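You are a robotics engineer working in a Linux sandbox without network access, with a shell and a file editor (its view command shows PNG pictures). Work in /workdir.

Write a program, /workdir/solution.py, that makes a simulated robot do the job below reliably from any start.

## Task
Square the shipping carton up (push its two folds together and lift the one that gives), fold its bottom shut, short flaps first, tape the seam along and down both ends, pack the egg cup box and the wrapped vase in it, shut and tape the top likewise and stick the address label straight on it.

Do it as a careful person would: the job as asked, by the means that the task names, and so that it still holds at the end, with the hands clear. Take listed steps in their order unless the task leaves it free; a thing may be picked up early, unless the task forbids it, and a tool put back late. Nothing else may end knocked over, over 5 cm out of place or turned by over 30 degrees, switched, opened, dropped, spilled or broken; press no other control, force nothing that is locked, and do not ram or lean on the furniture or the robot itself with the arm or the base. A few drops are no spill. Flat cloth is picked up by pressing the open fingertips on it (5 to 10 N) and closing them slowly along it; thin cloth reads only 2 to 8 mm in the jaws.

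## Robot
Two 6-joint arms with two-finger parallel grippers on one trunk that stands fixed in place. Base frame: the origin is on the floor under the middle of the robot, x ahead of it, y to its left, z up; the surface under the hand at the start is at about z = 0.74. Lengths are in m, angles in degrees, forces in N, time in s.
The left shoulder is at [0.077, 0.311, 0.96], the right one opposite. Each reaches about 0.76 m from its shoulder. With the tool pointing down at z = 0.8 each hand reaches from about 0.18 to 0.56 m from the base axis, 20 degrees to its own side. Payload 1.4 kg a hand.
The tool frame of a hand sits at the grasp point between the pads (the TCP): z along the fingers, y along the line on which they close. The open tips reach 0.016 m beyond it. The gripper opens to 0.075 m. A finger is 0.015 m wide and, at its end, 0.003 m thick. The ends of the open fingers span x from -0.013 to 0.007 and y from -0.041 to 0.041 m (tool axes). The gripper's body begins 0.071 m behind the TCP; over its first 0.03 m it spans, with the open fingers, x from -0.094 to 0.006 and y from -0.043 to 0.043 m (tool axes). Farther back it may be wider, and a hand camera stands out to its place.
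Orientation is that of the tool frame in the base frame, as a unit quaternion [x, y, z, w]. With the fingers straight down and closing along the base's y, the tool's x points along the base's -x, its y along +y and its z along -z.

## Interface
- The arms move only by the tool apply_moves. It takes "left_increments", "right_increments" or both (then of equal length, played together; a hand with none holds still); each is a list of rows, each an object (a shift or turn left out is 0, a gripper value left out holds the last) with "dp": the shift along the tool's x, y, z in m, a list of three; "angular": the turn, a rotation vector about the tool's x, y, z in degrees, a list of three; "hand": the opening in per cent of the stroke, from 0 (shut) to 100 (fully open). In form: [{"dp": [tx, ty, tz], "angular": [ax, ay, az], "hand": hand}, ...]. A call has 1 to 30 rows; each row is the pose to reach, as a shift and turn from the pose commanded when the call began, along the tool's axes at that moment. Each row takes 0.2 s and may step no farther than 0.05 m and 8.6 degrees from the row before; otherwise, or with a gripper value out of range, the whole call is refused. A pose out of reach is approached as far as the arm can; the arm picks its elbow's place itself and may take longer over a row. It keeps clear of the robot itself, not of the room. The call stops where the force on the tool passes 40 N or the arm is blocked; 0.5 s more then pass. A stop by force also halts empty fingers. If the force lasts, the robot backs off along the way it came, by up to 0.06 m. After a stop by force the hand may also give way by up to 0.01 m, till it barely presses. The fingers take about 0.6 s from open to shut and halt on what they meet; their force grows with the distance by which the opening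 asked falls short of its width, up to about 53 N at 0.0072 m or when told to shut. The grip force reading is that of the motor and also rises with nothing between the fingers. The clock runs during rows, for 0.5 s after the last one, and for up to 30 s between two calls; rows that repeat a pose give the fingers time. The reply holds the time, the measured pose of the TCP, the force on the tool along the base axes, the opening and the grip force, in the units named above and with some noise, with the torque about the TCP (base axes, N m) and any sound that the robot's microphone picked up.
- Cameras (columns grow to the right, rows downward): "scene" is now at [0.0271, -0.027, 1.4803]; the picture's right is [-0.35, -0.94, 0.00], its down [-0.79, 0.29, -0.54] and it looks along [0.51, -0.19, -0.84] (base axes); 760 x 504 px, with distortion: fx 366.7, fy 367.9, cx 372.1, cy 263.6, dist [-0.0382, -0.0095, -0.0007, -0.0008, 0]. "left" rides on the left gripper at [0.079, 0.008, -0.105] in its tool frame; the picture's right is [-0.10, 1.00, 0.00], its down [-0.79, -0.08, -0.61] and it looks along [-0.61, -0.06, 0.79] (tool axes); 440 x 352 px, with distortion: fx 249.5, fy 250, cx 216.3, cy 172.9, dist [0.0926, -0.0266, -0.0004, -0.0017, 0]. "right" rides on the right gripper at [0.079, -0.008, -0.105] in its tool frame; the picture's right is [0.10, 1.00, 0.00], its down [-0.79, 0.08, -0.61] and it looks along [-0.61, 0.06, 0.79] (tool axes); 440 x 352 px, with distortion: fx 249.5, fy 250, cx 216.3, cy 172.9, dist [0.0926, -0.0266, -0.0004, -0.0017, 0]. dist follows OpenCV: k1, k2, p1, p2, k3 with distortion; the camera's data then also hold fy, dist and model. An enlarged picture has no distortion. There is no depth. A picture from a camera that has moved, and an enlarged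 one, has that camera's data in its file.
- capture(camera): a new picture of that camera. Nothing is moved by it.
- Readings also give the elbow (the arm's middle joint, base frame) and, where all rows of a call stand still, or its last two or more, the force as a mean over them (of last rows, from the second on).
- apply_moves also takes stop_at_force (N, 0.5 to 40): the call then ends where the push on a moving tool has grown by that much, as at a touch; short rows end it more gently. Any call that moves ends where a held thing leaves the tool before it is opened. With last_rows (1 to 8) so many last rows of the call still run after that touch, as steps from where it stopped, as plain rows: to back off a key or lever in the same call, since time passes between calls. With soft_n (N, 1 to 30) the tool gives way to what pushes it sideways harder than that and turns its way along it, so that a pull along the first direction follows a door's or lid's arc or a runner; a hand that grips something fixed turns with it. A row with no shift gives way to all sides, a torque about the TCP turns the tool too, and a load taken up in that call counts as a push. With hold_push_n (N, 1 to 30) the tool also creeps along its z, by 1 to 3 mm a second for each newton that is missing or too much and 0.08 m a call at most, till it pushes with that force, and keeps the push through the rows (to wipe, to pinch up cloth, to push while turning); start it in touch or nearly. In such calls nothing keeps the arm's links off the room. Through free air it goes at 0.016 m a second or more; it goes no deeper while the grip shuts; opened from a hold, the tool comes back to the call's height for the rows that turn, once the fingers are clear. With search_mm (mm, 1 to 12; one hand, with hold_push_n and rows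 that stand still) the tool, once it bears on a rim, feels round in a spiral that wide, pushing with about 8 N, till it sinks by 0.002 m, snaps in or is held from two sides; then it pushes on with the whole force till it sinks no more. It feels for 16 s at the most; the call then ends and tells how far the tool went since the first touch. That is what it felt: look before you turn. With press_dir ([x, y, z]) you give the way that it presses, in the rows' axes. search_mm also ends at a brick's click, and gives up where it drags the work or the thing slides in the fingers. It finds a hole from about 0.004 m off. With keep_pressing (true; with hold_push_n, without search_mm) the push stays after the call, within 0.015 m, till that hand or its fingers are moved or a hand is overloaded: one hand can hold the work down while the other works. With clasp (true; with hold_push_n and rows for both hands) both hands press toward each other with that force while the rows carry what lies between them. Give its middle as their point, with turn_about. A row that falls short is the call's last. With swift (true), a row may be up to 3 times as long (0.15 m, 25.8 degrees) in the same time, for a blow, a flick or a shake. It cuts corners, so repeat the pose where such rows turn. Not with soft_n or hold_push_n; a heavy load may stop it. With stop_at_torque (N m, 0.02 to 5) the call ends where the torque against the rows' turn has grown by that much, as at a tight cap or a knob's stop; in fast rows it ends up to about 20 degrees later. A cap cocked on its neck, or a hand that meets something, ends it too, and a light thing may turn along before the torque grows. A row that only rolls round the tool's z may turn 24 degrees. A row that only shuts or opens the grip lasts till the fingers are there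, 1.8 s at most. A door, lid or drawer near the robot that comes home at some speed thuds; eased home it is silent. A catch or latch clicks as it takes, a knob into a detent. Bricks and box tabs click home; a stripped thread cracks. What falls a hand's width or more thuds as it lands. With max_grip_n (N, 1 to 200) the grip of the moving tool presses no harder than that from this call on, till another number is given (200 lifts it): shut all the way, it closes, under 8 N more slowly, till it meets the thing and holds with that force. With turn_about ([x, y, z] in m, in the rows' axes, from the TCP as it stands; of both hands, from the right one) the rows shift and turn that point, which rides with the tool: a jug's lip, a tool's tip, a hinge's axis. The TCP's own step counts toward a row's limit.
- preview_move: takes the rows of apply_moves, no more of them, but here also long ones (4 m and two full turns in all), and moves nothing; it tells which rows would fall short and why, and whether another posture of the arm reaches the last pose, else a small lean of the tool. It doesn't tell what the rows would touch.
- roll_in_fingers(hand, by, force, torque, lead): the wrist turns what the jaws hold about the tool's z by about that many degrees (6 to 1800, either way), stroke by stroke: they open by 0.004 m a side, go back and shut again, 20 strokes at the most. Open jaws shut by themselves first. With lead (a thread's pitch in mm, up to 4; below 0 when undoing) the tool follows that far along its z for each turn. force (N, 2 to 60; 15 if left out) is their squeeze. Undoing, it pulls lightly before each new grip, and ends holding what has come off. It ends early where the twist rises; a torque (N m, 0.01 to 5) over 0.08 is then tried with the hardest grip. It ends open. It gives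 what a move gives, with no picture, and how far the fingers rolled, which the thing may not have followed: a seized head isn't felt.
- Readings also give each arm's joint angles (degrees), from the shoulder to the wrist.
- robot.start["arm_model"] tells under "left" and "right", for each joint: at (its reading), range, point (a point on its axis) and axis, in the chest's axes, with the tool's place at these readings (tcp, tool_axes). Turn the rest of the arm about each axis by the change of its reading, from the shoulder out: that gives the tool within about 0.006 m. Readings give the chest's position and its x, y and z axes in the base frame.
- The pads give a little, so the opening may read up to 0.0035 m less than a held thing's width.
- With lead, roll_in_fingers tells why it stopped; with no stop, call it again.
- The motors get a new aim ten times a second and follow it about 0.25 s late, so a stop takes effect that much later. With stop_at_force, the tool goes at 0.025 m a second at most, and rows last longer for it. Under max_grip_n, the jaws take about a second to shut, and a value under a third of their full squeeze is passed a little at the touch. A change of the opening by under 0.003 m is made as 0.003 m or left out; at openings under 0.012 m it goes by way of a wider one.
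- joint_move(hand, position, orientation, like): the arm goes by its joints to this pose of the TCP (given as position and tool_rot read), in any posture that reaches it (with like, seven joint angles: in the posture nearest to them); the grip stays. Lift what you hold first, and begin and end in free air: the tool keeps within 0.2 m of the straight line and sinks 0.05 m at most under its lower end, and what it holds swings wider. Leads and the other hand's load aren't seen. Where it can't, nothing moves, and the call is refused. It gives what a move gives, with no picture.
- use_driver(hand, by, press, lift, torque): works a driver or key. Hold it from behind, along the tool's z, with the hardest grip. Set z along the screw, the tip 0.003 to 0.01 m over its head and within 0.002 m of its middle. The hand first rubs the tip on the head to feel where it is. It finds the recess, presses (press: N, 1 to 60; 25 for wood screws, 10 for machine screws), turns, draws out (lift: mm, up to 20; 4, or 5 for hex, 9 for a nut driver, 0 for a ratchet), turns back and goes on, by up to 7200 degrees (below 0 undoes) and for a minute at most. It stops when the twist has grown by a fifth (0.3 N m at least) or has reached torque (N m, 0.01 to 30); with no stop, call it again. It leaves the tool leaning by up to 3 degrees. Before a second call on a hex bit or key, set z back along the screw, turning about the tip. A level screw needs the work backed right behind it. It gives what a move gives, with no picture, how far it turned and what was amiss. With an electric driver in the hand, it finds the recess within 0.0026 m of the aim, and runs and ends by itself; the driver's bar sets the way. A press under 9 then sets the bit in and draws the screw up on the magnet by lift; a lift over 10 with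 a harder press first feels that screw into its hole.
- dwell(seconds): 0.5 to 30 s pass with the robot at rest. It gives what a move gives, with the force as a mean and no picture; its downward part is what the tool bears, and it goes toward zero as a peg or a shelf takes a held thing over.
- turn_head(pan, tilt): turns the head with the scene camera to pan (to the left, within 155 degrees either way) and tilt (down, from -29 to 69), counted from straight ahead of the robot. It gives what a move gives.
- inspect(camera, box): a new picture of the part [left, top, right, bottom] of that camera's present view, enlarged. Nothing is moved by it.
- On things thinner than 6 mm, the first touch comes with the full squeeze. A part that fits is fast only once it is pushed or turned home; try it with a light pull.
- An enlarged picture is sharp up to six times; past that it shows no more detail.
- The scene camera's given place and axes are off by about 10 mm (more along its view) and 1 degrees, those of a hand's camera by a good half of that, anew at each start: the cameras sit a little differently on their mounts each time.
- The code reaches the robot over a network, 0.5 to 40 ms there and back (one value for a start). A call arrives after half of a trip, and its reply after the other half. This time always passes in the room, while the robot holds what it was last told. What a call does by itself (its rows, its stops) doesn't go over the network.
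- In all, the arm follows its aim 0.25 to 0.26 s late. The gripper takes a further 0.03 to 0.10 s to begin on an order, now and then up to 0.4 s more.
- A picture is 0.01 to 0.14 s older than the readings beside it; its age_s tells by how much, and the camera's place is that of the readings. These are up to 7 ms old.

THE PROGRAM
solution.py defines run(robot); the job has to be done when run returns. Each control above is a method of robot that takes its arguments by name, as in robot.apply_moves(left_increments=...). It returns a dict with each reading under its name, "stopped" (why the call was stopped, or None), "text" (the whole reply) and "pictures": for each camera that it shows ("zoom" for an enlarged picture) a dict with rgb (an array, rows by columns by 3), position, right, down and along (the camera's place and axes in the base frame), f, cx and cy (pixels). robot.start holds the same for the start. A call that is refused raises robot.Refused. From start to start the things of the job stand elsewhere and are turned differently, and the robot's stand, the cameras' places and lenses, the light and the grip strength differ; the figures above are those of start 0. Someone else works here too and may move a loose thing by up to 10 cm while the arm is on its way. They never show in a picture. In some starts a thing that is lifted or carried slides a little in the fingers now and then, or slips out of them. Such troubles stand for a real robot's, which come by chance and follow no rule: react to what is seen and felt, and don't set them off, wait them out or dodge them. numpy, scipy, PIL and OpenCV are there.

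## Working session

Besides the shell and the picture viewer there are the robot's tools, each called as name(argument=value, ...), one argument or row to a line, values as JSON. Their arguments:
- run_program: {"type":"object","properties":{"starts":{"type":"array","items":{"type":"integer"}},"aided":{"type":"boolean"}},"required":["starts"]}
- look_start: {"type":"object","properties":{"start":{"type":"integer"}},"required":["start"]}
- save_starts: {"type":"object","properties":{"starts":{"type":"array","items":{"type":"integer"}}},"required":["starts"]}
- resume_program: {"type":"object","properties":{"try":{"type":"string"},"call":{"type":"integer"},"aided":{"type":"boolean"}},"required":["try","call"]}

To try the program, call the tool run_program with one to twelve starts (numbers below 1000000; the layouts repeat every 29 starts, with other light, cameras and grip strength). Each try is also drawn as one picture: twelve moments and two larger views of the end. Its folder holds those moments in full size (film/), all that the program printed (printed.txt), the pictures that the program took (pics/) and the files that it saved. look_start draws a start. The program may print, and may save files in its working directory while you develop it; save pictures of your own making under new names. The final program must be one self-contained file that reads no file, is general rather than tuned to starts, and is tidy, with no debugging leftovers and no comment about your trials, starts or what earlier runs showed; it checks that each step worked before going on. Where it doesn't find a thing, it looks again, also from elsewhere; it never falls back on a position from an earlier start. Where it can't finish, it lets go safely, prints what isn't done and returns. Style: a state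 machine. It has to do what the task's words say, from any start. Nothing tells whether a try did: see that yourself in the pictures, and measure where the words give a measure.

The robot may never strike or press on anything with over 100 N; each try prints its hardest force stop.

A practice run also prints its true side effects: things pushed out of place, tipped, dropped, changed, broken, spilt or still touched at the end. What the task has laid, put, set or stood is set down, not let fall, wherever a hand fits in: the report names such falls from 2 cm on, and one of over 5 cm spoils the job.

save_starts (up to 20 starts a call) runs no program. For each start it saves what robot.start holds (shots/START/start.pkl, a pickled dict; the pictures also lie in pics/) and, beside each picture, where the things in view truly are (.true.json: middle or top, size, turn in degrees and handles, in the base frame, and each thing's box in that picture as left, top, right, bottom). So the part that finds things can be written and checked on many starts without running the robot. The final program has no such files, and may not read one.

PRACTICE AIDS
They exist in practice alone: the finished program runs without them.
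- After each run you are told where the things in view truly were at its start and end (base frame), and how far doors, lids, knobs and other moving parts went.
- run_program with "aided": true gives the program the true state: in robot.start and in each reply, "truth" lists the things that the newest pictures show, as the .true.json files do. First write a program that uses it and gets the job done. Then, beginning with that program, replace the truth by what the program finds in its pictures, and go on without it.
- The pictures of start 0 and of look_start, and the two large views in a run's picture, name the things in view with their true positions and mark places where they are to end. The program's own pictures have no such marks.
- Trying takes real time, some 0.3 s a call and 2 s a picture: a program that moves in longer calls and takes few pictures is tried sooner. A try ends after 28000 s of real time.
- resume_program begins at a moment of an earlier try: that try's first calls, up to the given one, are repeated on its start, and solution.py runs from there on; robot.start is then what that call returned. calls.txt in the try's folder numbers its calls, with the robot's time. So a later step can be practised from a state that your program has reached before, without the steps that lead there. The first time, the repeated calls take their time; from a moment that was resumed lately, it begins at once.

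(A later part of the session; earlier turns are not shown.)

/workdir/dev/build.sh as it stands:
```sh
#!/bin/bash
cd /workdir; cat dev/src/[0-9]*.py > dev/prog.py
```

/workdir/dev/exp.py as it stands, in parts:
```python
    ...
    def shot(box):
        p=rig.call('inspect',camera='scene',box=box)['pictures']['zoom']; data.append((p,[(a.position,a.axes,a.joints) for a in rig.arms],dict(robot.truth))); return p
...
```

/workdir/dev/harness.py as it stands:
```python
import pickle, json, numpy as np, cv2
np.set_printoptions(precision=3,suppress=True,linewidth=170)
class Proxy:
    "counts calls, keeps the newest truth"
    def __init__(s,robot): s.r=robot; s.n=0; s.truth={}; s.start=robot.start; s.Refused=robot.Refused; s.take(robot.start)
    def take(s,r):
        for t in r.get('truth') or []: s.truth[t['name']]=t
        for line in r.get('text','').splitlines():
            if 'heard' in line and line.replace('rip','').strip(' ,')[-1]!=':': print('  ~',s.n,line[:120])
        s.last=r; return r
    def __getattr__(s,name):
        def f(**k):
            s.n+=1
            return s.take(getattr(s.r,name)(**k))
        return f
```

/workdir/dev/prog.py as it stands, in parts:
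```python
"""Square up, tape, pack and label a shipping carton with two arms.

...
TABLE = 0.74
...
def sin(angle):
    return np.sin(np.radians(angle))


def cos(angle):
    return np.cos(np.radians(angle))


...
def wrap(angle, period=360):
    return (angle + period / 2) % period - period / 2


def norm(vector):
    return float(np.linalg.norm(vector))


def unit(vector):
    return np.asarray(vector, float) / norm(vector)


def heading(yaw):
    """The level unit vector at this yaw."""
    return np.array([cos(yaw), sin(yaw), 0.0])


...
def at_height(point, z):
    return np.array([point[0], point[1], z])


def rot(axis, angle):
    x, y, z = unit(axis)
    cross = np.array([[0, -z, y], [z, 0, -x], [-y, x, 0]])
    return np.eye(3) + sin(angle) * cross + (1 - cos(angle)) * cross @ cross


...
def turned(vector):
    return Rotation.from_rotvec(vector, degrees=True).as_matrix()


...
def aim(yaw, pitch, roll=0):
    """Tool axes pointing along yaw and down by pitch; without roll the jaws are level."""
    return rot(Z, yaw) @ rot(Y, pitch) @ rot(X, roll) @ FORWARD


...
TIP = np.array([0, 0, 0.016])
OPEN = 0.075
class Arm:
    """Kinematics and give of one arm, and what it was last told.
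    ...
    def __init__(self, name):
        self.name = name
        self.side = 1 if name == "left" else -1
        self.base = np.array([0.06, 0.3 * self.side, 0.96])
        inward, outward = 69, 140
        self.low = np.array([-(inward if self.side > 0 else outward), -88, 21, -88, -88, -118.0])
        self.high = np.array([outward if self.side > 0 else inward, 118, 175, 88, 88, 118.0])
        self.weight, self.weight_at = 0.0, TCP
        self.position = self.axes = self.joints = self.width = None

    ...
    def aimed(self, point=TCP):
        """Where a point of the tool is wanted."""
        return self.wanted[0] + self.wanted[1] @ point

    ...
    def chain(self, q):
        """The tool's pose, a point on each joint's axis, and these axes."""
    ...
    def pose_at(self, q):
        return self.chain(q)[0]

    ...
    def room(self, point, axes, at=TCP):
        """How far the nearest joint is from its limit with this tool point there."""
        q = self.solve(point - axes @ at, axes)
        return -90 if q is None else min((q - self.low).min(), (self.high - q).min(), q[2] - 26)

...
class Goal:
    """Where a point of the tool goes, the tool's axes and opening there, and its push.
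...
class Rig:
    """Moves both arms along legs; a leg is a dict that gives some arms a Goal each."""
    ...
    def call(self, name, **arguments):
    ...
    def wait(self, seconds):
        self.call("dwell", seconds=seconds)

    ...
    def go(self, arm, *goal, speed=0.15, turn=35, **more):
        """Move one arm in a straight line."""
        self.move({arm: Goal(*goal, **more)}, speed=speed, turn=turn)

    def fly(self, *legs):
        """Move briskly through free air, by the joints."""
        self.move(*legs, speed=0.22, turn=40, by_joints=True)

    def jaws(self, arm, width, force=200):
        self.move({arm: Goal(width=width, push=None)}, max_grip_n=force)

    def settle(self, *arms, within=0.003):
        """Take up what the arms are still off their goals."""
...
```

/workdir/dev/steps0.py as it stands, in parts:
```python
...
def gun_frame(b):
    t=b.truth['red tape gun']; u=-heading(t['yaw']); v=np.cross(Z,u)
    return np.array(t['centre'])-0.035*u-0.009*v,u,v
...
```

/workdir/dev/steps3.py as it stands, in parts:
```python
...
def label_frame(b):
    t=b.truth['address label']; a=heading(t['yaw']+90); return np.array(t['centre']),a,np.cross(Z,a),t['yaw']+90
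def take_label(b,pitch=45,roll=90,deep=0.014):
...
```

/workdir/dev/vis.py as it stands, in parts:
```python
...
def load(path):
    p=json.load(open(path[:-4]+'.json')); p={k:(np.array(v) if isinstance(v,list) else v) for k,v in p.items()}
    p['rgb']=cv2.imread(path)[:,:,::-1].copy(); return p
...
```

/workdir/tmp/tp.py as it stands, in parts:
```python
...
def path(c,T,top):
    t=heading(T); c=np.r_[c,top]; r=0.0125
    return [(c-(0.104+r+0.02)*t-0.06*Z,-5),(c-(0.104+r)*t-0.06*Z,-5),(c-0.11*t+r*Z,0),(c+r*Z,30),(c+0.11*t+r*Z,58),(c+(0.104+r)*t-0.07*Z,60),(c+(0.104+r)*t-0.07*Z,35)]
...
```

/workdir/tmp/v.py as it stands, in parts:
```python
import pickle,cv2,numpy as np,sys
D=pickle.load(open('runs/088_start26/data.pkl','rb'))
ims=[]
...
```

View /workdir/tmp/c.png

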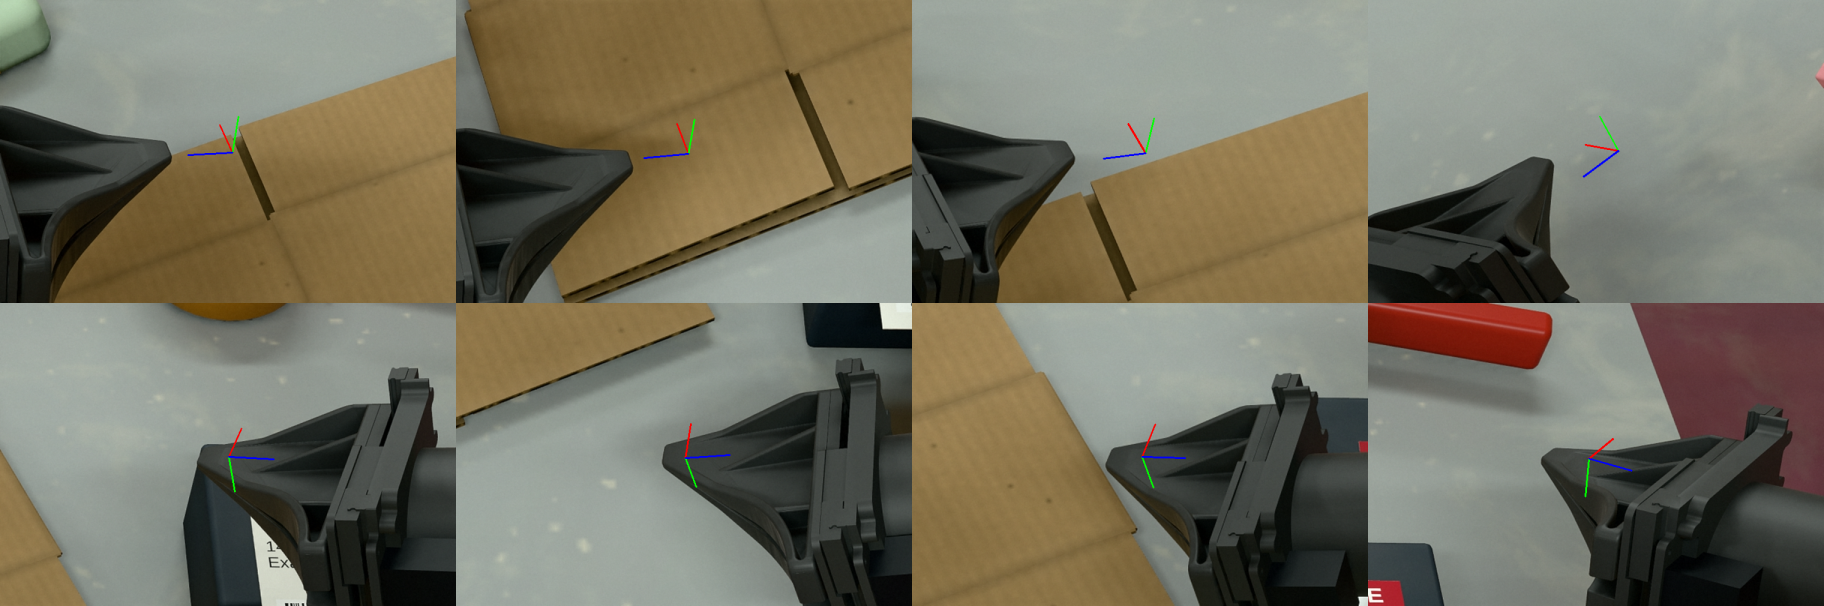

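```bash
cd /workdir/dev/src; cat > 40_vision.py <<'E'
# -------------------------------------------------------------------------------------- vision

Colour = collections.namedtuple("Colour", "hue hue_range saturation value")
BROWN = Colour(34, 13, 0.25, 0.1)
PINK = Colour(352, 14, 0.2, 0.5)
MINT = Colour(112, 42, 0.055, 0.6)
RED = Colour(0, 16, 0.4, 0.3)

Fit = collections.namedtuple("Fit", "values fill spill")
Blob = collections.namedtuple("Blob", "centre yaw length width")


def ramp(values):
    return np.clip(values, -1, 1).astype(np.float32)


def disc(radius):
    return cv2.getStructuringElement(cv2.MORPH_ELLIPSE, (2 * int(radius) + 1,) * 2)


def table_grey(rgb):
    """The colour of the bare table in a picture that mostly shows it."""
    pixels = cv2.blur(rgb, (5, 5)).reshape(-1, 3).astype(float)
    high, low = pixels.max(1), pixels.min(1)
    return np.median(pixels[(high - low < 0.2 * high) & (high > 75) & (high < 215)], axis=0)


class Picture:
    """An undistorted picture with the place of its camera, in colours relative to the table's."""

    def __init__(self, shot, grey, mount=np.zeros(6)):
        self.shot, self.shape = shot, shot["rgb"].shape[:2]
        self.lens = np.array([[shot["f"], 0, shot["cx"]], [0, shot["f"], shot["cy"]], [0, 0, 1]])
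        self.remount(mount)
        smooth = cv2.GaussianBlur((shot["rgb"] / grey).astype(np.float32), (0, 0), 0.9)
        self.hue, self.saturation, self.value = cv2.split(cv2.cvtColor(smooth, cv2.COLOR_RGB2HSV))
        self.hidden = np.zeros(self.shape, bool)

    def remount(self, mount):
        """Apply a shift and a turn of the camera, both in its own axes."""
        axes = np.column_stack([self.shot[name] for name in ("right", "down", "along")])
        self.position = self.shot["position"] + axes @ mount[:3]
        self.matrix = self.lens @ (axes @ turned(mount[3:])).T

    def project(self, points):
        pixels = (np.asarray(points) - self.position) @ self.matrix.T
        return pixels[..., :2] / np.maximum(pixels[..., 2:], 0.02)

    def on_plane(self, pixels, z):
        rays = np.insert(np.asarray(pixels, float), 2, 1, axis=-1) @ np.linalg.inv(self.matrix).T
        return self.position + rays * (z - self.position[2]) / np.minimum(rays[..., 2:], -1e-3)

    def scale(self, point):
        """Pixels per metre at this point."""
        return self.lens[0, 0] / max((point - self.position) @ self.matrix[2], 0.02)

    def sample(self, image, points):
        pixels = self.project(points).astype(np.float32).reshape(1, -1, 2)
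        values = cv2.remap(image, pixels, None, cv2.INTER_LINEAR, borderMode=cv2.BORDER_REPLICATE)
        return values.reshape(np.shape(points)[:-1])

    def outline(self, parts):
        """The mask of a shape made of convex parts, each given by its corners."""
        mask = np.zeros(self.shape, np.uint8)
        for part in parts:
            corners = np.clip(self.project(part) * 16, -2e5, 2e5).round().astype(np.int32)
            cv2.fillConvexPoly(mask, cv2.convexHull(corners), 1, shift=4)
        return mask

    def hide(self, links):
        """Mark what these rods (end, end, radius) stand before."""
        mask = np.zeros(self.shape, np.uint8)
        for start, end, radius in links:
            for point in np.linspace(start, end, 12):
                if (point - self.position) @ self.matrix[2] > 0.1:
                    cv2.circle(mask, self.project(point).astype(int), int(radius * self.scale(point)), 1, -1)
        self.hidden |= mask > 0

    def borrow(self, other, mask):
        """A mask of another picture from the same place, as it lies in this one."""
        mapping = self.matrix @ np.linalg.inv(other.matrix)
        return cv2.warpPerspective(mask.astype(np.uint8), mapping, self.shape[::-1]) > 0

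    def coloured(self, colour):
        """From 1 where the colour surely is to -1 where it surely is not; 0 where unseen."""
        off = np.abs(wrap(self.hue - colour.hue))
        score = ramp(np.minimum.reduce([3 - 3 * off / colour.hue_range,
                                        2 * self.saturation / colour.saturation - 2,
                                        5 * self.value / colour.value - 5]))
        score[(self.black() > 0) & (score < 0)] *= 0.3
        score[self.hidden] = 0
        return score

    def black(self):
        return ramp(np.minimum((0.62 - self.value) / 0.1, (0.27 - self.saturation) / 0.1))

    def white(self):
        score = ramp(np.minimum((self.value - 1.24) / 0.1, (0.2 - self.saturation) / 0.08))
        score[self.hidden] = 0
        return score

    def blobs(self, mask, z):
        """The patches of a mask as rectangles on the level z."""
        outlines, _ = cv2.findContours(mask.astype(np.uint8), cv2.RETR_EXTERNAL, cv2.CHAIN_APPROX_NONE)
        for outline in (outline for outline in outlines if len(outline) > 20):
            points = self.on_plane(outline[:, 0], z)[:, :2].astype(np.float32)
            centre, sides, yaw = cv2.minAreaRect(points)
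            yield Blob(at_height(centre, z), yaw + 90 * (sides[1] > sides[0]), max(sides), min(sides))

    def fit(self, score, shape, start, spread, prior=20):
        """The values for which shape(*values) best covers the score map.

        A value that is one spread from its start costs as much as `prior` square millimetres
        of mismatch.  Also tells how well the shape is filled and how much colour lies round it.
        """
        start, spread = np.asarray(start, float), np.asarray(spread, float)
        scale = self.scale(np.vstack(shape(*start)).mean(0)) / 1000

        def cost(steps):
            covered = self.outline(shape(*(start + steps * spread)))
            return prior * steps @ steps - np.vdot(score, covered.astype(np.float32)) / scale ** 2

        steps = np.zeros(len(start))
        for size in (1.0, -0.4, 0.15):
            simplex = steps + size * np.vstack([np.zeros(len(start)), np.eye(len(start))])
            steps = minimize(cost, steps, method="Nelder-Mead", options={
                "initial_simplex": simplex, "xatol": 0.02, "fatol": 3, "maxfev": 70 * len(start)}).x
        values = start + steps * spread
        inside = self.outline(shape(*values))
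        around = cv2.dilate(inside, disc(12 * scale + 2)) > cv2.dilate(inside, disc(3 * scale + 1))
        seen = score != 0
        return Fit(values, *((score[part] > 0).sum() / max((seen & part).sum(), 0.3 * part.sum(), 1)
                             for part in (inside > 0, around)))


def finger_offset(picture, arm):
    """By how many pixels the shut fingertips lie off their read place, or None if not seen."""
    def wedge(margin):
        return [[arm.at([x, y, z]) for z, xs, half in ((0.016 + margin, (-0.0035, 0.003), 0.003),
                                                       (-0.006, (-0.019, 0.004), 0.008))
                 for x in (xs[0] - margin, xs[1] + margin) for y in (-half - margin, half + margin)]]

    finger, surround = picture.outline(wedge(0)), picture.outline(wedge(0.005))
    behind = picture.outline([[arm.at([x, y, z]) for x in (-0.03, 0.012) for y in (-0.015, 0.015)
                               for z in (-0.006, -0.02)]])
    rim = surround * (1 - finger) * (1 - behind)
    left, top, width, height = cv2.boundingRect(surround)
    if not rim.any():
        return None
    pattern = (finger / finger.sum() - rim / rim.sum())[top:top + height, left:left + width]
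    match = cv2.matchTemplate(picture.black(), pattern.astype(np.float32), cv2.TM_CCORR)
    _, best, _, place = cv2.minMaxLoc(match)
    return np.subtract(place, (left, top)) if best > 1.3 else None


E
cat > 45_things.py <<'E'
# ------------------------------------------------------------------------ the things of the job

LONG, SHORT, HEIGHT, FLAP = 0.2, 0.14, 0.106, 0.07


def cuboid(centre, axes, size, chamfer=0.0):
    signs = np.array(list(itertools.product((-1, 1), repeat=3)))
    halves = np.asarray(size) / 2 - chamfer * (1 - np.eye(3))
    return centre + np.vstack([signs * half for half in halves]) @ axes.T


class Placed:
    """Something on the table: a point of it, its yaw and its level axes ex and ey."""

    def __init__(self, x, y, yaw):
        self.point, self.yaw = np.array([x, y, TABLE]), yaw
        self.ex, self.ey = heading(yaw), heading(yaw + 90)

    def at(self, along=0.0, across=0.0, up=0.0):
        return self.point + along * self.ex + across * self.ey + up * Z


class Tube(Placed):
    """The carton lying on its front wall, flat or opened by `angle`.

    Its point is the middle of the fold that stays on the table; ex runs over the front wall to
    the other fold and the bottom flaps lie toward -ey.
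    """

    def __init__(self, x, y, yaw, angle=2):
        super().__init__(x, y, yaw)
        self.angle = angle
        self.centre = self.at((LONG + SHORT * cos(angle)) / 2)

    def shape(self):
        skin, end = 0.0025, HEIGHT / 2 + FLAP
        return [[self.at(along + r * cos(self.angle) + a, across, 0.0025 + r * sin(self.angle) + b)
                 for along in (0, LONG) for r in (0, SHORT) for across in (-end, end)
                 for a, b in ((skin, 0), (-skin, 0), (0, 1.5 * skin), (0, -skin))]]


class Box(Placed):
    """The standing carton, with its long walls along ex and its front wall toward -ey.

    `high` is the height of the upper hinges.  The upper flaps (short at -ex and +ex, long at -ey
    and +ey) are folded in by `flaps`, and the short walls are out of square by `skew`.
    """

    ON_FLAPS, ON_BOTTOM = 0.179, 0.110

    def __init__(self, x, y, yaw, high, skew=0.0, flaps=(0, 0, 0, 0)):
        super().__init__(x, y, yaw)
        self.high, self.skew, self.flaps = high, skew, tuple(flaps)

    def shape(self):
        along, across = (LONG / 2 + 0.002) * self.ex, (SHORT / 2 + 0.002) * heading(self.yaw + 90 + self.skew)
        parts = [[self.at(up=up) + a * along + b * across
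                  for up in (0, self.high) for a in (-1, 1) for b in (-1, 1)]]
        hinges = ((-along, across), (along, across), (-across, along), (across, along))
        for (out, half), angle in zip(hinges, self.flaps):
            way = cos(angle) * Z - sin(angle) * unit(out)
            parts.append([self.at(up=self.high) + out + end * 0.97 * half + r * way
                          for end in (-1, 1) for r in (0, FLAP)])
        return parts


Ware = collections.namedtuple("Ware", "name colour size chamfer")
EGG_BOX = Ware("egg cup box", PINK, (0.1, 0.054, 0.046), 0.0)
VASE = Ware("wrapped vase", MINT, (0.125, 0.046, 0.044), 0.007)


class Item(Placed):
    """One of the wares, lying with its length along ex."""

    def __init__(self, ware, x, y, yaw, floor=0.0):
        super().__init__(x, y, yaw)
        self.ware, self.centre = ware, self.at(up=floor + ware.size[2] / 2)

    def shape(self):
        return [cuboid(self.centre, rot(Z, self.yaw), self.ware.size, self.ware.chamfer)]


class Label(Placed):
    """The address label, its red band toward ex; it bends in three strips."""

    LENGTH, WIDTH, STRIP, ON_FEEDER = 0.114, 0.076, 0.038, 0.075

    def __init__(self, x, y, yaw, high=ON_FEEDER):
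        super().__init__(x, y, yaw)
        self.centre = self.at(up=high)

    def shape(self):
        return [cuboid(self.centre, rot(Z, self.yaw), (self.LENGTH, self.WIDTH, 0))]

    def feeder_corners(self):
        return cuboid(self.at(0.026), rot(Z, self.yaw), (0.118, 0.12, 0))


class Gun(Placed):
    """The tape gun lying on its side; its point is under the roll and its handle runs along ex."""

    MIDDLE = 0.029
    ROLLER = np.array([-0.106, 0.061, 0])
    HUB = np.array([0.038 * heading(a) + 0.025 * Z for a in range(0, 360, 20)])
    HANDLE = cuboid(np.array([0.129, 0.026, 0]), np.eye(3), (0.118, 0.02, 0.032), 0.002)

    @classmethod
    def red_parts(cls, origin, axes):
        return [origin + part @ axes.T for part in (cls.HUB, cls.HANDLE)]

    def shape(self):
        return self.red_parts(self.at(up=self.MIDDLE), rot(Z, self.yaw))


E
cd /workdir; dev/build.sh; cat > tmp/cal.py <<'E'
import sys; sys.path.insert(0,'dev')
from prog import *; import pickle,time
np.set_printoptions(precision=3,suppress=True,linewidth=170)
D=pickle.load(open(sys.argv[1]+'/data.pkl','rb')); T=D[-1][2]
g=table_grey(D[0][0]['rgb']); print(g)
class A:
    def __init__(s,p,R): s.p,s.R=p,R
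    def at(s,v): return s.p+s.R@np.array(v)
obs=[]; ims=[]
for i,(p,arms,_) in enumerate(D[3:]):
    pic=Picture(p,g); a=A(*arms[i%2][:2]); o=finger_offset(pic,a); tip=a.at(TIP)
    print(i,tip,o if o is None else o/pic.scale(tip)*1000)
    if o is not None: obs.append((pic,tip,pic.project(tip)+o))
    im=((pic.black()+1)*127).astype(np.uint8)[...,None].repeat(3,2)
    if o is not None: cv2.circle(im,(pic.project(tip)+o).astype(int),4,(0,0,255),-1)
    ims.append(cv2.resize(im,(380,252)))
cv2.imwrite('tmp/c.png',np.vstack([np.hstack(ims[0::2]),np.hstack(ims[1::2])]))
def res(m,obs):
    r=[]
    for pic,P,px in obs: pic.remount(m); r+=list((pic.project(P)-px)/pic.scale(P)/0.002)
    return np.r_[r,m/[.01,.01,.015,1,1,1]]
m=least_squares(res,np.zeros(6),args=(obs,),x_scale=[.01]*3+[1]*3).x; print('tips',m,(res(m,obs)[:-6]*2).reshape(-1,2).round(1).tolist())
def things(m):
    out=[]; P1,P2,P0=[Picture(D[k][0],g,m) for k in(1,2,0)]
    t=T['shipping carton']; a=np.array(t['centre'])-0.1*heading(t['yaw'])
    jobs=[('flat',P1,P1.coloured(BROWN),lambda *v:Tube(*v).shape(),[*a[:2],t['yaw']],.745)]
    for w in(EGG_BOX,VASE):
        t=T[w.name]; s=P0.coloured(w.colour)
        if w is VASE: s[P0.coloured(BROWN)>0]=0
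        jobs.append((w.name,P0,s,lambda *v,w=w:Item(w,*v).shape(),[*t['centre'][:2],t['yaw']],.763))
    t=T['address label']; s=cv2.morphologyEx(np.maximum(P2.white(),P2.coloured(RED)),cv2.MORPH_CLOSE,disc(12)); jobs.append(('label',P2,s,lambda *v:Label(*v).shape(),[*t['centre'][:2],t['yaw']+90],.815))
    t=T['red tape gun']; u=-heading(t['yaw']); o=np.array(t['centre'])-0.035*u-0.009*np.cross(Z,u); jobs.append(('gun',P0,P0.coloured(RED),lambda *v:Gun(*v).shape(),[*o[:2],t['yaw']+180],.78))
    for n,pic,s,sh,v,z in jobs:
        t0=time.time(); f=pic.fit(s,sh,v,[.02,.02,8],prior=1); print(' ',n,((f.values-v)*[1000,1000,1]).round(1),round(f.fill,2),round(f.spill,2),round(time.time()-t0,2))
        out.append((pic,np.r_[v[:2],z],pic.project(np.r_[f.values[:2],z])))
    return out
o2=things(m); m2=least_squares(res,np.zeros(6),args=(o2,),x_scale=[.01]*3+[1]*3).x; print('things',m2); things(m2); print((res(m2,obs)[:-6]*2).reshape(-1,2).round(1).tolist())
E
python3 tmp/cal.py runs/088_start26
```

```text
[149. 155. 147.]
0 [0.446 0.132 0.962] [-31.68   -0.799]
1 [ 0.449 -0.13   0.966] None
2 [0.379 0.144 0.829] [-28.225   3.195]
3 [ 0.355 -0.073  0.839] [-10.912  -0.798]
4 [0.58  0.139 0.838] [-34.968  -1.06 ]
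5 [ 0.52  -0.071  0.848] [-13.511   0.265]
6 [0.416 0.48  0.834] [-34.032   4.781]
7 [ 0.519 -0.301  0.947] [-19.201  -0.811]
tips [ 0.013 -0.     0.018  0.033  0.645  0.462] [[5.9, 0.5], [2.8, 0.5], [-7.9, 2.8], [7.6, 0.3], [-7.6, -1.5], [-3.4, 0.9], [3.2, -3.4]]
  flat [ 1.3 -3.8  0.7] 0.99 0.0 0.08
  egg cup box [1.7 1.  0.1] 0.97 0.0 0.02
  wrapped vase [3.5 2.7 0.7] 0.9 0.0 0.03
  label [ 4.2 -5.9  1.4] 0.99 0.02 0.04
  gun [7.4 0.2 1. ] 0.9 0.02 0.03
things [-0.002 -0.001  0.02  -0.2    1.424  0.806]
  flat [-0.2 -0.5  0.3] 0.98 0.0 0.07
  egg cup box [ 0.4  1.5 -0.4] 0.95 0.0 0.03
  wrapped vase [ 0.2  1.1 -0.4] 0.89 0.0 0.02
  label [-0.6 -1.4 -0.2] 1.0 0.02 0.03
  gun [-0.1  1.9  1.1] 0.9 0.02 0.03
[[10.7, -1.3], [7.6, -0.8], [-1.8, 0.0], [9.9, -2.4], [-3.5, -4.8], [-3.9, 1.6], [7.4, -7.4]]
```

View /workdir/tmp/c.png

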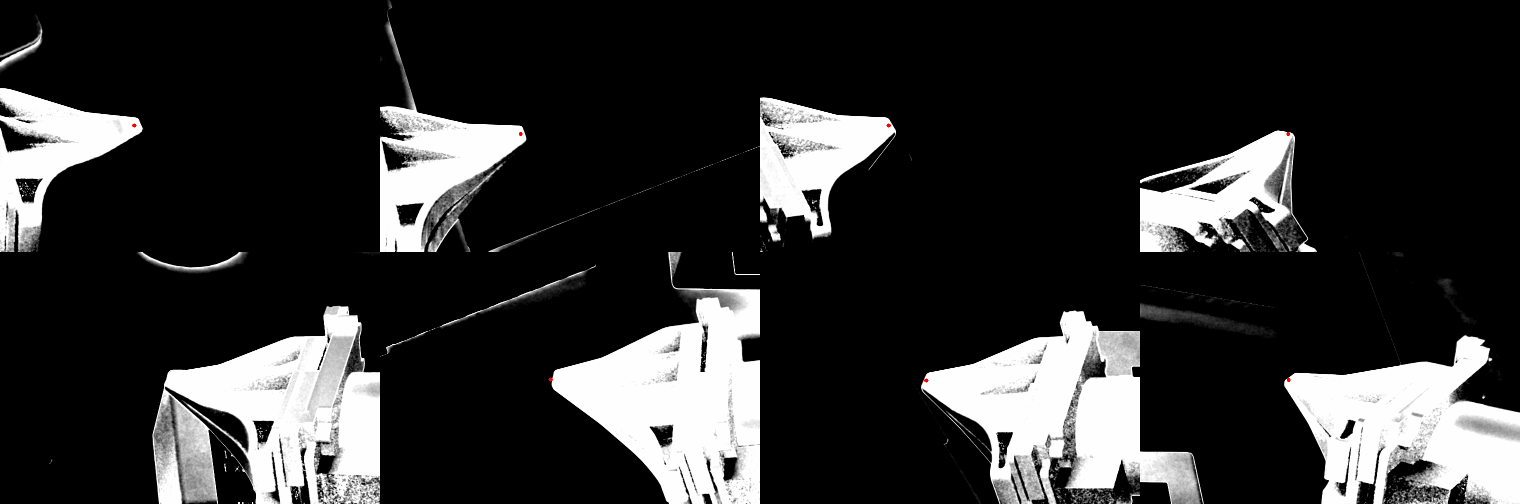

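```bash
cd /workdir
cd dev; cat > exp.py <<'E'
from prog import *
from harness import *
def run(robot):
    robot=Proxy(robot); rig=Rig(robot); L,R=rig.arms; data=[]; rng=np.random.default_rng(1)
    rig.fly({a:Goal([0.21,0.56*a.side,1.0],aim(60*a.side,55),OPEN) for a in rig.arms}); rig.call('turn_head',pan=0,tilt=57)
    for i in range(3):
        rig.call('capture',camera='scene'); t=robot.truth['egg cup box']; c=np.array(t['centre']); M=aim(wrap(t['yaw'],180),90)
        rig.fly({L:Goal(c+0.09*Z,M,OPEN)}); rig.call('capture',camera='left')
        if norm(c-robot.truth['egg cup box']['centre'])<0.003: break
    rig.settle(L); rig.go(L,c+0.004*Z,speed=0.06); rig.settle(L); rig.jaws(L,0,25); L.weight=1; rig.go(L,c+0.18*Z)
    while len(data)<34:
        p=rng.uniform([0.3,-0.02,0.9],[0.62,0.4,0.97]); M=aim(rng.uniform(-100,30),rng.uniform(15,90),rng.uniform(-100,100))
        if L.room(p,M)<12: continue
        q0=L.joints.copy()
        try: rig.go(L,L.aimed()+0.03*Z)
        except Trouble: pass
        rig.fly({L:Goal(p,M)}); rig.wait(0.5); rig.call('capture',camera='left'); t=robot.truth['egg cup box']
        data.append((L.joints,L.position,L.axes,t,q0))
        pickle.dump(data,open('data.pkl','wb'))
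E
```

```text
(no output)
```

run_program(
  starts=[6,9,17],
  aided=true,
)

```text
start 6: the program ran to its end; ended at 180 s after 145 calls; force stops 0; side effects: parcel gift is still touched; picture: runs/089_start6/film.png
truly, at the start (base frame, m): egg cup box middle [0.386, 0.19, 0.763], turned 121.0 degrees; shipping carton inside top [0.483, 0.034, 0.813], turned -95.0 degrees; wrapped vase middle [0.583, 0.255, 0.762], turned 35.0 degrees; address label middle [0.345, -0.354, 0.815], turned -78.0 degrees; shipping carton back bottom flap middle [0.429, -0.102, 0.751], turned to 0.0 degrees (shut 90.0, open 0.0); shipping carton front bottom flap middle [0.442, 0.037, 0.742], turned to 0.0 degrees (shut 90.0, open 0.0); shipping carton back wall middle [0.518, -0.11, 0.751], turned to 178.0 degrees (shut 90.0, open 0.0); shipping carton left bottom flap middle [0.448, 0.067, 0.748], turned to 0.0 degrees (shut 90.0, open 0.0); label feeder middle [0.371, -0.349, 0.777], turned -78.0 degrees; shipping carton left wall middle [0.533, 0.059, 0.748], turned to 2.0 degrees (shut 90.0, open 0.0); shipping carton back top flap middle [0.606, -0.118, 0.751], turned to 0.0 degrees (shut 90.0, open 0.0); shipping carton front top flap middle [0.619, 0.021, 0.742], turned to 0.0 degrees (shut 90.0, open 0.0); shipping carton left top flap middle [0.618, 0.052, 0.748], turned to 0.0 degrees (shut 90.0, open 0.0)
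truly, at the end (base frame, m): egg cup box middle [0.366, 0.086, 0.92], turned 136.0 degrees; wrapped vase middle [0.583, 0.255, 0.762], turned 35.0 degrees; address label middle [0.345, -0.354, 0.815], turned -78.0 degrees; shipping carton left bottom flap middle [0.448, 0.067, 0.748], turned to 0.0 degrees (shut 90.0, open 0.0); shipping carton front bottom flap middle [0.442, 0.037, 0.742], turned to 0.0 degrees (shut 90.0, open 0.0); shipping carton left wall middle [0.533, 0.059, 0.748], turned to 2.0 degrees (shut 90.0, open 0.0); shipping carton back bottom flap middle [0.429, -0.102, 0.751], turned to 0.0 degrees (shut 90.0, open 0.0); shipping carton back wall middle [0.518, -0.11, 0.751], turned to 178.0 degrees (shut 90.0, open 0.0); shipping carton left top flap middle [0.618, 0.052, 0.748], turned to 0.0 degrees (shut 90.0, open 0.0); shipping carton front top flap middle [0.619, 0.021, 0.742], turned to 0.0 degrees (shut 90.0, open 0.0); shipping carton back top flap middle [0.606, -0.118, 0.751], turned to 0.0 degrees (shut 90.0, open 0.0); label feeder middle [0.371, -0.349, 0.777], turned -78.0 degrees; leaflet middle [0.797, -0.018, 0.873], turned -94.0 degrees
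truly, parts that move: shipping carton back bottom flap turns from 90 (shut) to 0 (open) degrees: 0 at the start, 0 to 0 on the way, 0 at the end; shipping carton front bottom flap turns from 90 (shut) to 0 (open) degrees: 0 at the start, 0 to 0 on the way, 0 at the end; shipping carton back wall turns from 90 (shut) to 0 (open) degrees: 178 at the start, 178 to 178 on the way, 178 at the end; shipping carton left bottom flap turns from 90 (shut) to 0 (open) degrees: 0 at the start, 0 to 0 on the way, 0 at the end; shipping carton left wall turns from 90 (shut) to 0 (open) degrees: 2 at the start, 2 to 2 on the way, 2 at the end; shipping carton back top flap turns from 90 (shut) to 0 (open) degrees: 0 at the start, 0 to 0 on the way, 0 at the end; shipping carton front top flap turns from 90 (shut) to 0 (open) degrees: 0 at the start, 0 to 0 on the way, 0 at the end; shipping carton left top flap turns from 90 (shut) to 0 (open) degrees: 0 at the start, 0 to 0 on the way, 0 at the end

start 9: the program ran to its end; ended at 177 s after 145 calls; force stops 0; side effects: parcel gift is still touched; picture: runs/089_start9/film.png
truly, at the start (base frame, m): shipping carton middle [0.442, 0.008, 0.742], turned -73.0 degrees; egg cup box middle [0.359, 0.194, 0.763], turned 15.0 degrees; shipping carton inside top [0.397, -0.006, 0.813], turned -73.0 degrees; wrapped vase middle [0.534, 0.256, 0.762], turned 42.0 degrees; address label middle [0.462, -0.341, 0.815], turned -78.0 degrees; shipping carton back bottom flap middle [0.398, -0.152, 0.751], turned to 0.0 degrees (shut 90.0, open 0.0); shipping carton left bottom flap middle [0.352, 0.012, 0.748], turned to 0.0 degrees (shut 90.0, open 0.0); shipping carton front bottom flap middle [0.357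, -0.018, 0.742], turned to 0.0 degrees (shut 90.0, open 0.0); shipping carton left wall middle [0.434, 0.037, 0.748], turned to 2.0 degrees (shut 90.0, open 0.0); shipping carton back wall middle [0.483, -0.126, 0.751], turned to 178.0 degrees (shut 90.0, open 0.0); shipping carton left top flap middle [0.515, 0.061, 0.748], turned to 0.0 degrees (shut 90.0, open 0.0); shipping carton front top flap middle [0.527, 0.034, 0.742], turned to 0.0 degrees (shut 90.0, open 0.0); shipping carton back top flap middle [0.568, -0.1, 0.751], turned to 0.0 degrees (shut 90.0, open 0.0); label feeder middle [0.487, -0.336, 0.777], turned -78.0 degrees
truly, at the end (base frame, m): egg cup box middle [0.364, 0.075, 0.902], turned -45.0 degrees; shipping carton inside top [0.397, -0.006, 0.813], turned -73.0 degrees; wrapped vase middle [0.534, 0.256, 0.762], turned 42.0 degrees; address label middle [0.462, -0.341, 0.815], turned -78.0 degrees; shipping carton left bottom flap middle [0.352, 0.012, 0.748], turned to 0.0 degrees (shut 90.0, open 0.0); shipping carton left wall middle [0.434, 0.037, 0.748], turned to 2.0 degrees (shut 90.0, open 0.0); shipping carton front bottom flap middle [0.357, -0.018, 0.742], turned to 0.0 degrees (shut 90.0, open 0.0); shipping carton left top flap middle [0.515, 0.061, 0.748], turned to 0.0 degrees (shut 90.0, open 0.0); shipping carton front top flap middle [0.527, 0.034, 0.742], turned to 0.0 degrees (shut 90.0, open 0.0); shipping carton back bottom flap middle [0.398, -0.152, 0.751], turned to 0.0 degrees (shut 90.0, open 0.0); shipping carton back wall middle [0.483, -0.126, 0.751], turned to 178.0 degrees (shut 90.0, open 0.0); shipping carton back top flap middle [0.568, -0.1, 0.751], turned to 0.0 degrees (shut 90.0, open 0.0); label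 feeder middle [0.487, -0.336, 0.777], turned -78.0 degrees
truly, parts that move: shipping carton back bottom flap turns from 90 (shut) to 0 (open) degrees: 0 at the start, 0 to 0 on the way, 0 at the end; shipping carton left bottom flap turns from 90 (shut) to 0 (open) degrees: 0 at the start, 0 to 0 on the way, 0 at the end; shipping carton front bottom flap turns from 90 (shut) to 0 (open) degrees: 0 at the start, 0 to 0 on the way, 0 at the end; shipping carton left wall turns from 90 (shut) to 0 (open) degrees: 2 at the start, 2 to 2 on the way, 2 at the end; shipping carton back wall turns from 90 (shut) to 0 (open) degrees: 178 at the start, 178 to 178 on the way, 178 at the end; shipping carton left top flap turns from 90 (shut) to 0 (open) degrees: 0 at the start, 0 to 0 on the way, 0 at the end; shipping carton front top flap turns from 90 (shut) to 0 (open) degrees: 0 at the start, 0 to 0 on the way, 0 at the end; shipping carton back top flap turns from 90 (shut) to 0 (open) degrees: 0 at the start, 0 to 0 on the way, 0 at the end

start 17: the program ran to its end; ended at 181 s after 145 calls; force stops 0; side effects: parcel gift is still touched; picture: runs/089_start17/film.png
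truly, at the start (base frame, m): shipping carton middle [0.456, 0.035, 0.742], turned -74.0 degrees; egg cup box middle [0.375, 0.216, 0.763], turned 103.0 degrees; shipping carton inside top [0.411, 0.022, 0.813], turned -74.0 degrees; wrapped vase middle [0.592, 0.208, 0.762], turned 24.0 degrees; address label middle [0.448, -0.318, 0.815], turned -109.0 degrees; shipping carton back bottom flap middle [0.41, -0.124, 0.751], turned to 0.0 degrees (shut 90.0, open 0.0); shipping carton left bottom flap middle [0.366, 0.04, 0.748], turned to 0.0 degrees (shut 90.0, open 0.0); shipping carton front bottom flap middle [0.371, 0.01, 0.742], turned to 0.0 degrees (shut 90.0, open 0.0); shipping carton left wall middle [0.447, 0.064, 0.748], turned to 2.0 degrees (shut 90.0, open 0.0); shipping carton back wall middle [0.495, -0.099, 0.751], turned to 178.0 degrees (shut 90.0, open 0.0); shipping carton left top flap middle [0.529, 0.088, 0.748], turned to 0.0 degrees (shut 90.0, open 0.0); shipping carton front top flap middle [0.541, 0.06, 0.742], turned to 0.0 degrees (shut 90.0, open 0.0); shipping carton back top flap middle [0.58, -0.075, 0.751], turned to 0.0 degrees (shut 90.0, open 0.0); label feeder middle [0.473, -0.327, 0.777], turned -109.0 degrees
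truly, at the end (base frame, m): egg cup box middle [0.365, 0.084, 0.914], turned 131.0 degrees; shipping carton inside top [0.411, 0.022, 0.813], turned -74.0 degrees; wrapped vase middle [0.592, 0.208, 0.762], turned 24.0 degrees; address label middle [0.448, -0.318, 0.815], turned -109.0 degrees; shipping carton left bottom flap middle [0.366, 0.04, 0.748], turned to 0.0 degrees (shut 90.0, open 0.0); shipping carton left wall middle [0.447, 0.064, 0.748], turned to 2.0 degrees (shut 90.0, open 0.0); shipping carton front bottom flap middle [0.371, 0.01, 0.742], turned to 0.0 degrees (shut 90.0, open 0.0); shipping carton left top flap middle [0.529, 0.088, 0.748], turned to 0.0 degrees (shut 90.0, open 0.0); shipping carton front top flap middle [0.541, 0.06, 0.742], turned to 0.0 degrees (shut 90.0, open 0.0); shipping carton back bottom flap middle [0.41, -0.124, 0.751], turned to 0.0 degrees (shut 90.0, open 0.0); shipping carton back wall middle [0.495, -0.099, 0.751], turned to 178.0 degrees (shut 90.0, open 0.0); shipping carton back top flap middle [0.58, -0.075, 0.751], turned to 0.0 degrees (shut 90.0, open 0.0); label feeder middle [0.473, -0.327, 0.777], turned -109.0 degrees
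truly, parts that move: shipping carton back bottom flap turns from 90 (shut) to 0 (open) degrees: 0 at the start, 0 to 0 on the way, 0 at the end; shipping carton left bottom flap turns from 90 (shut) to 0 (open) degrees: 0 at the start, 0 to 0 on the way, 0 at the end; shipping carton front bottom flap turns from 90 (shut) to 0 (open) degrees: 0 at the start, 0 to 0 on the way, 0 at the end; shipping carton left wall turns from 90 (shut) to 0 (open) degrees: 2 at the start, 2 to 2 on the way, 2 at the end; shipping carton back wall turns from 90 (shut) to 0 (open) degrees: 178 at the start, 178 to 178 on the way, 178 at the end; shipping carton left top flap turns from 90 (shut) to 0 (open) degrees: 0 at the start, 0 to 0 on the way, 0 at the end; shipping carton front top flap turns from 90 (shut) to 0 (open) degrees: 0 at the start, 0 to 0 on the way, 0 at the end; shipping carton back top flap turns from 90 (shut) to 0 (open) degrees: 0 at the start, 0 to 0 on the way, 0 at the end
```

```bash
cd /workdir; cat > tmp/hid.py <<'E'
import sys; sys.path.insert(0,'dev')
from prog import *; import pickle
np.set_printoptions(precision=2,suppress=True,linewidth=170)
a=Arm('left')
for s in(6,9,17):
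    D=pickle.load(open(f'runs/089_start{s}/data.pkl','rb'))
    def grav(q):
        (p,R),pts,ax=a.chain(q); t=np.zeros(6)
        for m,c,k in((1.0,(pts[1]+pts[2])/2,2),(1.0,(pts[2]+pts[3])/2,3),(0.4,pts[4],4),(0.9,p-0.11*R[:,2]-0.03*R[:,0],6)):
            t[:k]+=(np.cross(ax,c-pts)@(-9.8*m*Z))[:k]
        return t
    def res(x,mode):
        r=[]
        for q,p,R,t,q0 in D:
            d=np.zeros(6)
            if 'o' in mode: d+=x[3:9]
            if 'g' in mode: d+=x[9:15]*grav(q)
            if 's' in mode: d+=x[15:21]*q/57
            if 'b' in mode: d+=x[21:27]*np.sign(q-q0)
            p0,R0=a.pose_at(q); p1,R1=a.pose_at(q+d)
            r+=list(p1+(p-p0)+R1@x[:3]+(x[27:30] if 't' in mode else 0)-t['centre'])
        return np.r_[np.array(r)*1000,x[3:27]*0.2,x[27:]*100]
    for mode in('','t','o','og','os','ob','ot','ogsbt'):
        x=least_squares(res,np.zeros(30),args=(mode,),x_scale='jac').x; r=res(x,mode)[:-27].reshape(-1,3)
        print(s,mode.ljust(6),'rms',r.std(0),'mean',r.mean(0),'c',x[:3]*1000,*[k+str(x[i:i+6]) for k,i in zip('ogsb',(3,9,15,21)) if k in mode and len(mode)<3],x[27:]*1000 if 't' in mode else '')
E
python3 tmp/hid.py
```

```text
6        rms [2.79 3.29 3.14] mean [-0.08 -0.42  1.7 ] c [4.58 2.36 9.54] 
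6 t      rms [2.06 3.22 2.48] mean [-0. -0.  0.] c [3.39 1.19 4.  ] [ 2.53  0.41 -6.14]
6 o      rms [1.51 2.51 2.35] mean [-1.41  0.67  0.23] c [1.49 1.13 8.27] o[ 0.    0.78 -0.77  1.69  0.46 -0.  ] 
6 og     rms [1.   2.67 1.3 ] mean [-0.92  0.42 -0.04] c [1.87 0.91 9.62] o[ 0.07  1.32 -1.09  1.65  0.32 -0.  ] g[-0.   -0.07 -0.06  1.48  1.74 -6.23] 
6 os     rms [0.79 1.05 1.17] mean [-0.12  0.07 -0.01] c [1.24 0.55 6.43] o[-0.33  1.79 -1.91  2.67  0.45 -0.  ] s[-1.22 -0.81  0.11 -0.39 -0.9   0.53] 
6 ob     rms [1.45 1.99 1.74] mean [-0.88  0.42  0.15] c [1.57 0.48 7.99] o[ 0.04  0.87 -0.95  1.86  0.48  0.  ] b[-0.27 -0.18  0.05 -0.21 -0.4   0.44] 
6 ot     rms [0.61 0.89 1.  ] mean [-0.  0.  0.] c [1.73 0.8  3.73] o[-0.05  0.28 -0.    2.29  0.8   0.  ] [ 8.53 -3.   -1.53]
6 ogsbt  rms [0.45 0.71 0.9 ] mean [-0.  0. -0.] c [2.39 0.74 4.64] [ 8.95 -3.08  3.07]
9        rms [4.58 6.56 9.91] mean [ 1.65  2.18 -1.21] c [13.82 -2.49 17.05] 
9 t      rms [4.71 6.07 9.35] mean [ 0.  0. -0.] c [13.66  1.1  24.01] [-5.98 -3.29  6.28]
9 o      rms [4.3  5.77 9.49] mean [ 2.    0.07 -0.5 ] c [15.93 -1.56 17.5 ] o[-0.98 -1.1   1.68 -2.6   1.54 -0.  ] 
9 og     rms [4.29 5.33 8.84] mean [1.29 0.3  0.02] c [18.66 -0.9  27.74] o[-0.84 -7.79  6.31 -4.31  1.1  -0.01] g[ 0.    0.48 -0.54  2.16  8.14 15.13] 
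9 os     rms [4.46 4.83 8.71] mean [0.53 0.62 0.04] c [15.44 -0.83 30.61] o[-0.35 -6.17  5.01 -1.42  0.89  0.01] s[ 1.32  3.26 -0.36 -2.19 -2.18  0.62] 
9 ob     rms [4.93 5.59 8.95] mean [ 1.69  0.23 -0.33] c [15.81 -1.18 16.92] o[-1.07 -1.18  1.96 -2.93  1.68 -0.  ] b[-0.05  0.1  -0.3   0.    0.12 -0.19] 
9 ot     rms [3.97 4.75 8.77] mean [ 0.  0. -0.] c [15.9   0.11 24.86] o[-0.03  0.11  0.64 -3.13  1.37 -0.  ] [-13.5   -4.24   6.76]
9 ogsbt  rms [4.14 4.28 8.18] mean [0.01 0.   0.  ] c [18.93  0.78 34.28] [-17.4   -2.19  -6.07]
17        rms [2.44 3.17 4.88] mean [0.8  0.37 0.62] c [3.55 1.24 8.2 ] 
17 t      rms [2.37 3.06 4.9 ] mean [0. 0. 0.] c [2.49 1.79 7.98] [-1.34 -0.61 -1.15]
17 o      rms [2.28 2.87 4.78] mean [-0.2   0.08 -0.2 ] c [1.75 2.21 7.83] o[ 0.1   0.03  0.23  0.19 -0.69 -0.  ] 
17 og     rms [2.24 2.6  4.77] mean [-0.21  0.03 -0.08] c [ 2.6   2.52 11.51] o[ 0.13 -1.92  0.91 -0.49 -0.79  0.  ] g[ 0.    0.14 -0.07  1.46  2.68  1.68] 
17 os     rms [2.25 2.59 4.74] mean [ 0.06 -0.1  -0.07] c [1.37 2.11 9.33] o[-0.   -0.52  0.38  0.91 -0.69 -0.  ] s[-0.4   0.47 -0.04 -0.65 -0.59  0.8 ] 
17 ob     rms [2.3  2.62 4.49] mean [ 0.13 -0.07 -0.19] c [1.12 1.88 6.62] o[ 0.1   0.3   0.11  0.25 -0.7   0.01] b[-0.24 -0.23 -0.05  0.05  0.01  0.98] 
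17 ot     rms [2.25 2.64 4.75] mean [-0.  0. -0.] c [1.86 2.12 7.9 ] o[-0.03  0.57  0.84 -0.16 -0.41 -0.  ] [ 2.23 -0.36  6.78]
17 ogsbt  rms [2.19 2.31 4.35] mean [ 0. -0. -0.] c [ 3.23  2.31 13.3 ] [-4.22  2.02 10.91]
```

```bash
cd /workdir; cat > tmp/hid2.py <<'E'
import sys; sys.path.insert(0,'dev')
from prog import *; import pickle
np.set_printoptions(precision=1,suppress=True,linewidth=200)
a=Arm('left')
for s in(6,9,17):
    D=pickle.load(open(f'runs/089_start{s}/data.pkl','rb'))
    def inhand(x):
        out=[]
        for q,p,R,t,q0 in D:
            p0,R0=a.pose_at(q); p1,R1=a.pose_at(q+x[:6]); out.append(R1.T@(t['centre']-(p1+p-p0+x[6:9]/1000))*1000)
        return np.array(out)
    f=lambda x:np.r_[np.diff(inhand(x),axis=0).ravel(),x[:6]*[1,1,1,.2,.2,.2],x[6:]*0.05]
    x=least_squares(f,np.zeros(9),loss='cauchy').x; print(s,x); print(inhand(x).T.round().astype(int))
E
python3 tmp/hid2.py
```

```text
6 [-0.1  0.1 -0.2  2.6  0.7 -0.8  8.7 -2.3 -3.6]
[[2 1 0 2 0 1 1 2 3 3 3 3 3 3 3 2 2 2 1 1 1 1 2 2 2 2 2 3 3 1 1 3 2 3]
 [1 0 0 1 1 1 1 0 1 3 3 1 2 2 1 2 2 1 1 3 1 1 1 2 3 1 2 1 2 2 2 3 2 1]
 [2 4 4 4 2 5 5 2 3 4 3 4 2 4 2 3 4 2 3 4 4 4 2 3 3 3 3 3 3 4 7 5 5 4]]
9 [-0.3  0.1  0.8 -3.1  1.2 -1.1 -9.8 -1.   4.9]
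[[ 1  0  6  6  6  7  9 13 13 14 14 14 13 15 14 18 18 18 18 17 17 17 18 22 21 23 23 23 23 22 22 24 23 23]
 [-1 -1 -2 -1 -1  0  0 -1 -1  1  1  0  0  0  0  3  0  0  0  1  0  0  0  1  2 -1  1 -2  1  1  0  1  1 -1]
 [ 2  5 13 12 11 14 14 15 17 17 15 17 15 17 18 23 24 23 23 24 24 25 23 29 32 32 31 31 31 32 35 34 32 32]]
17 [ 0.2 -0.1  0.5  0.3 -0.8 -1.9  3.2 -0.6  0.5]
[[ 1  0 -1  1 -1  0  0  0  0  1  1  1  1  1  0 -1  1  0  0 -1  0 -1  0  0  0  6  7  8  8  8  7  8  9  9]
 [ 2  2  2  2  2  4  4  3  3  5  5  3  3  2  3  3  3  3  3  5  3  2  3  4  5  3  4  4  4  4  5  5  4  2]
 [ 3  4  4  4  4  6  5  3  3  4  2  4  2  4  3  4  5  3  4  4  4  5  3  4  3 10 10 14 12 13 19 17 17 16]]
```

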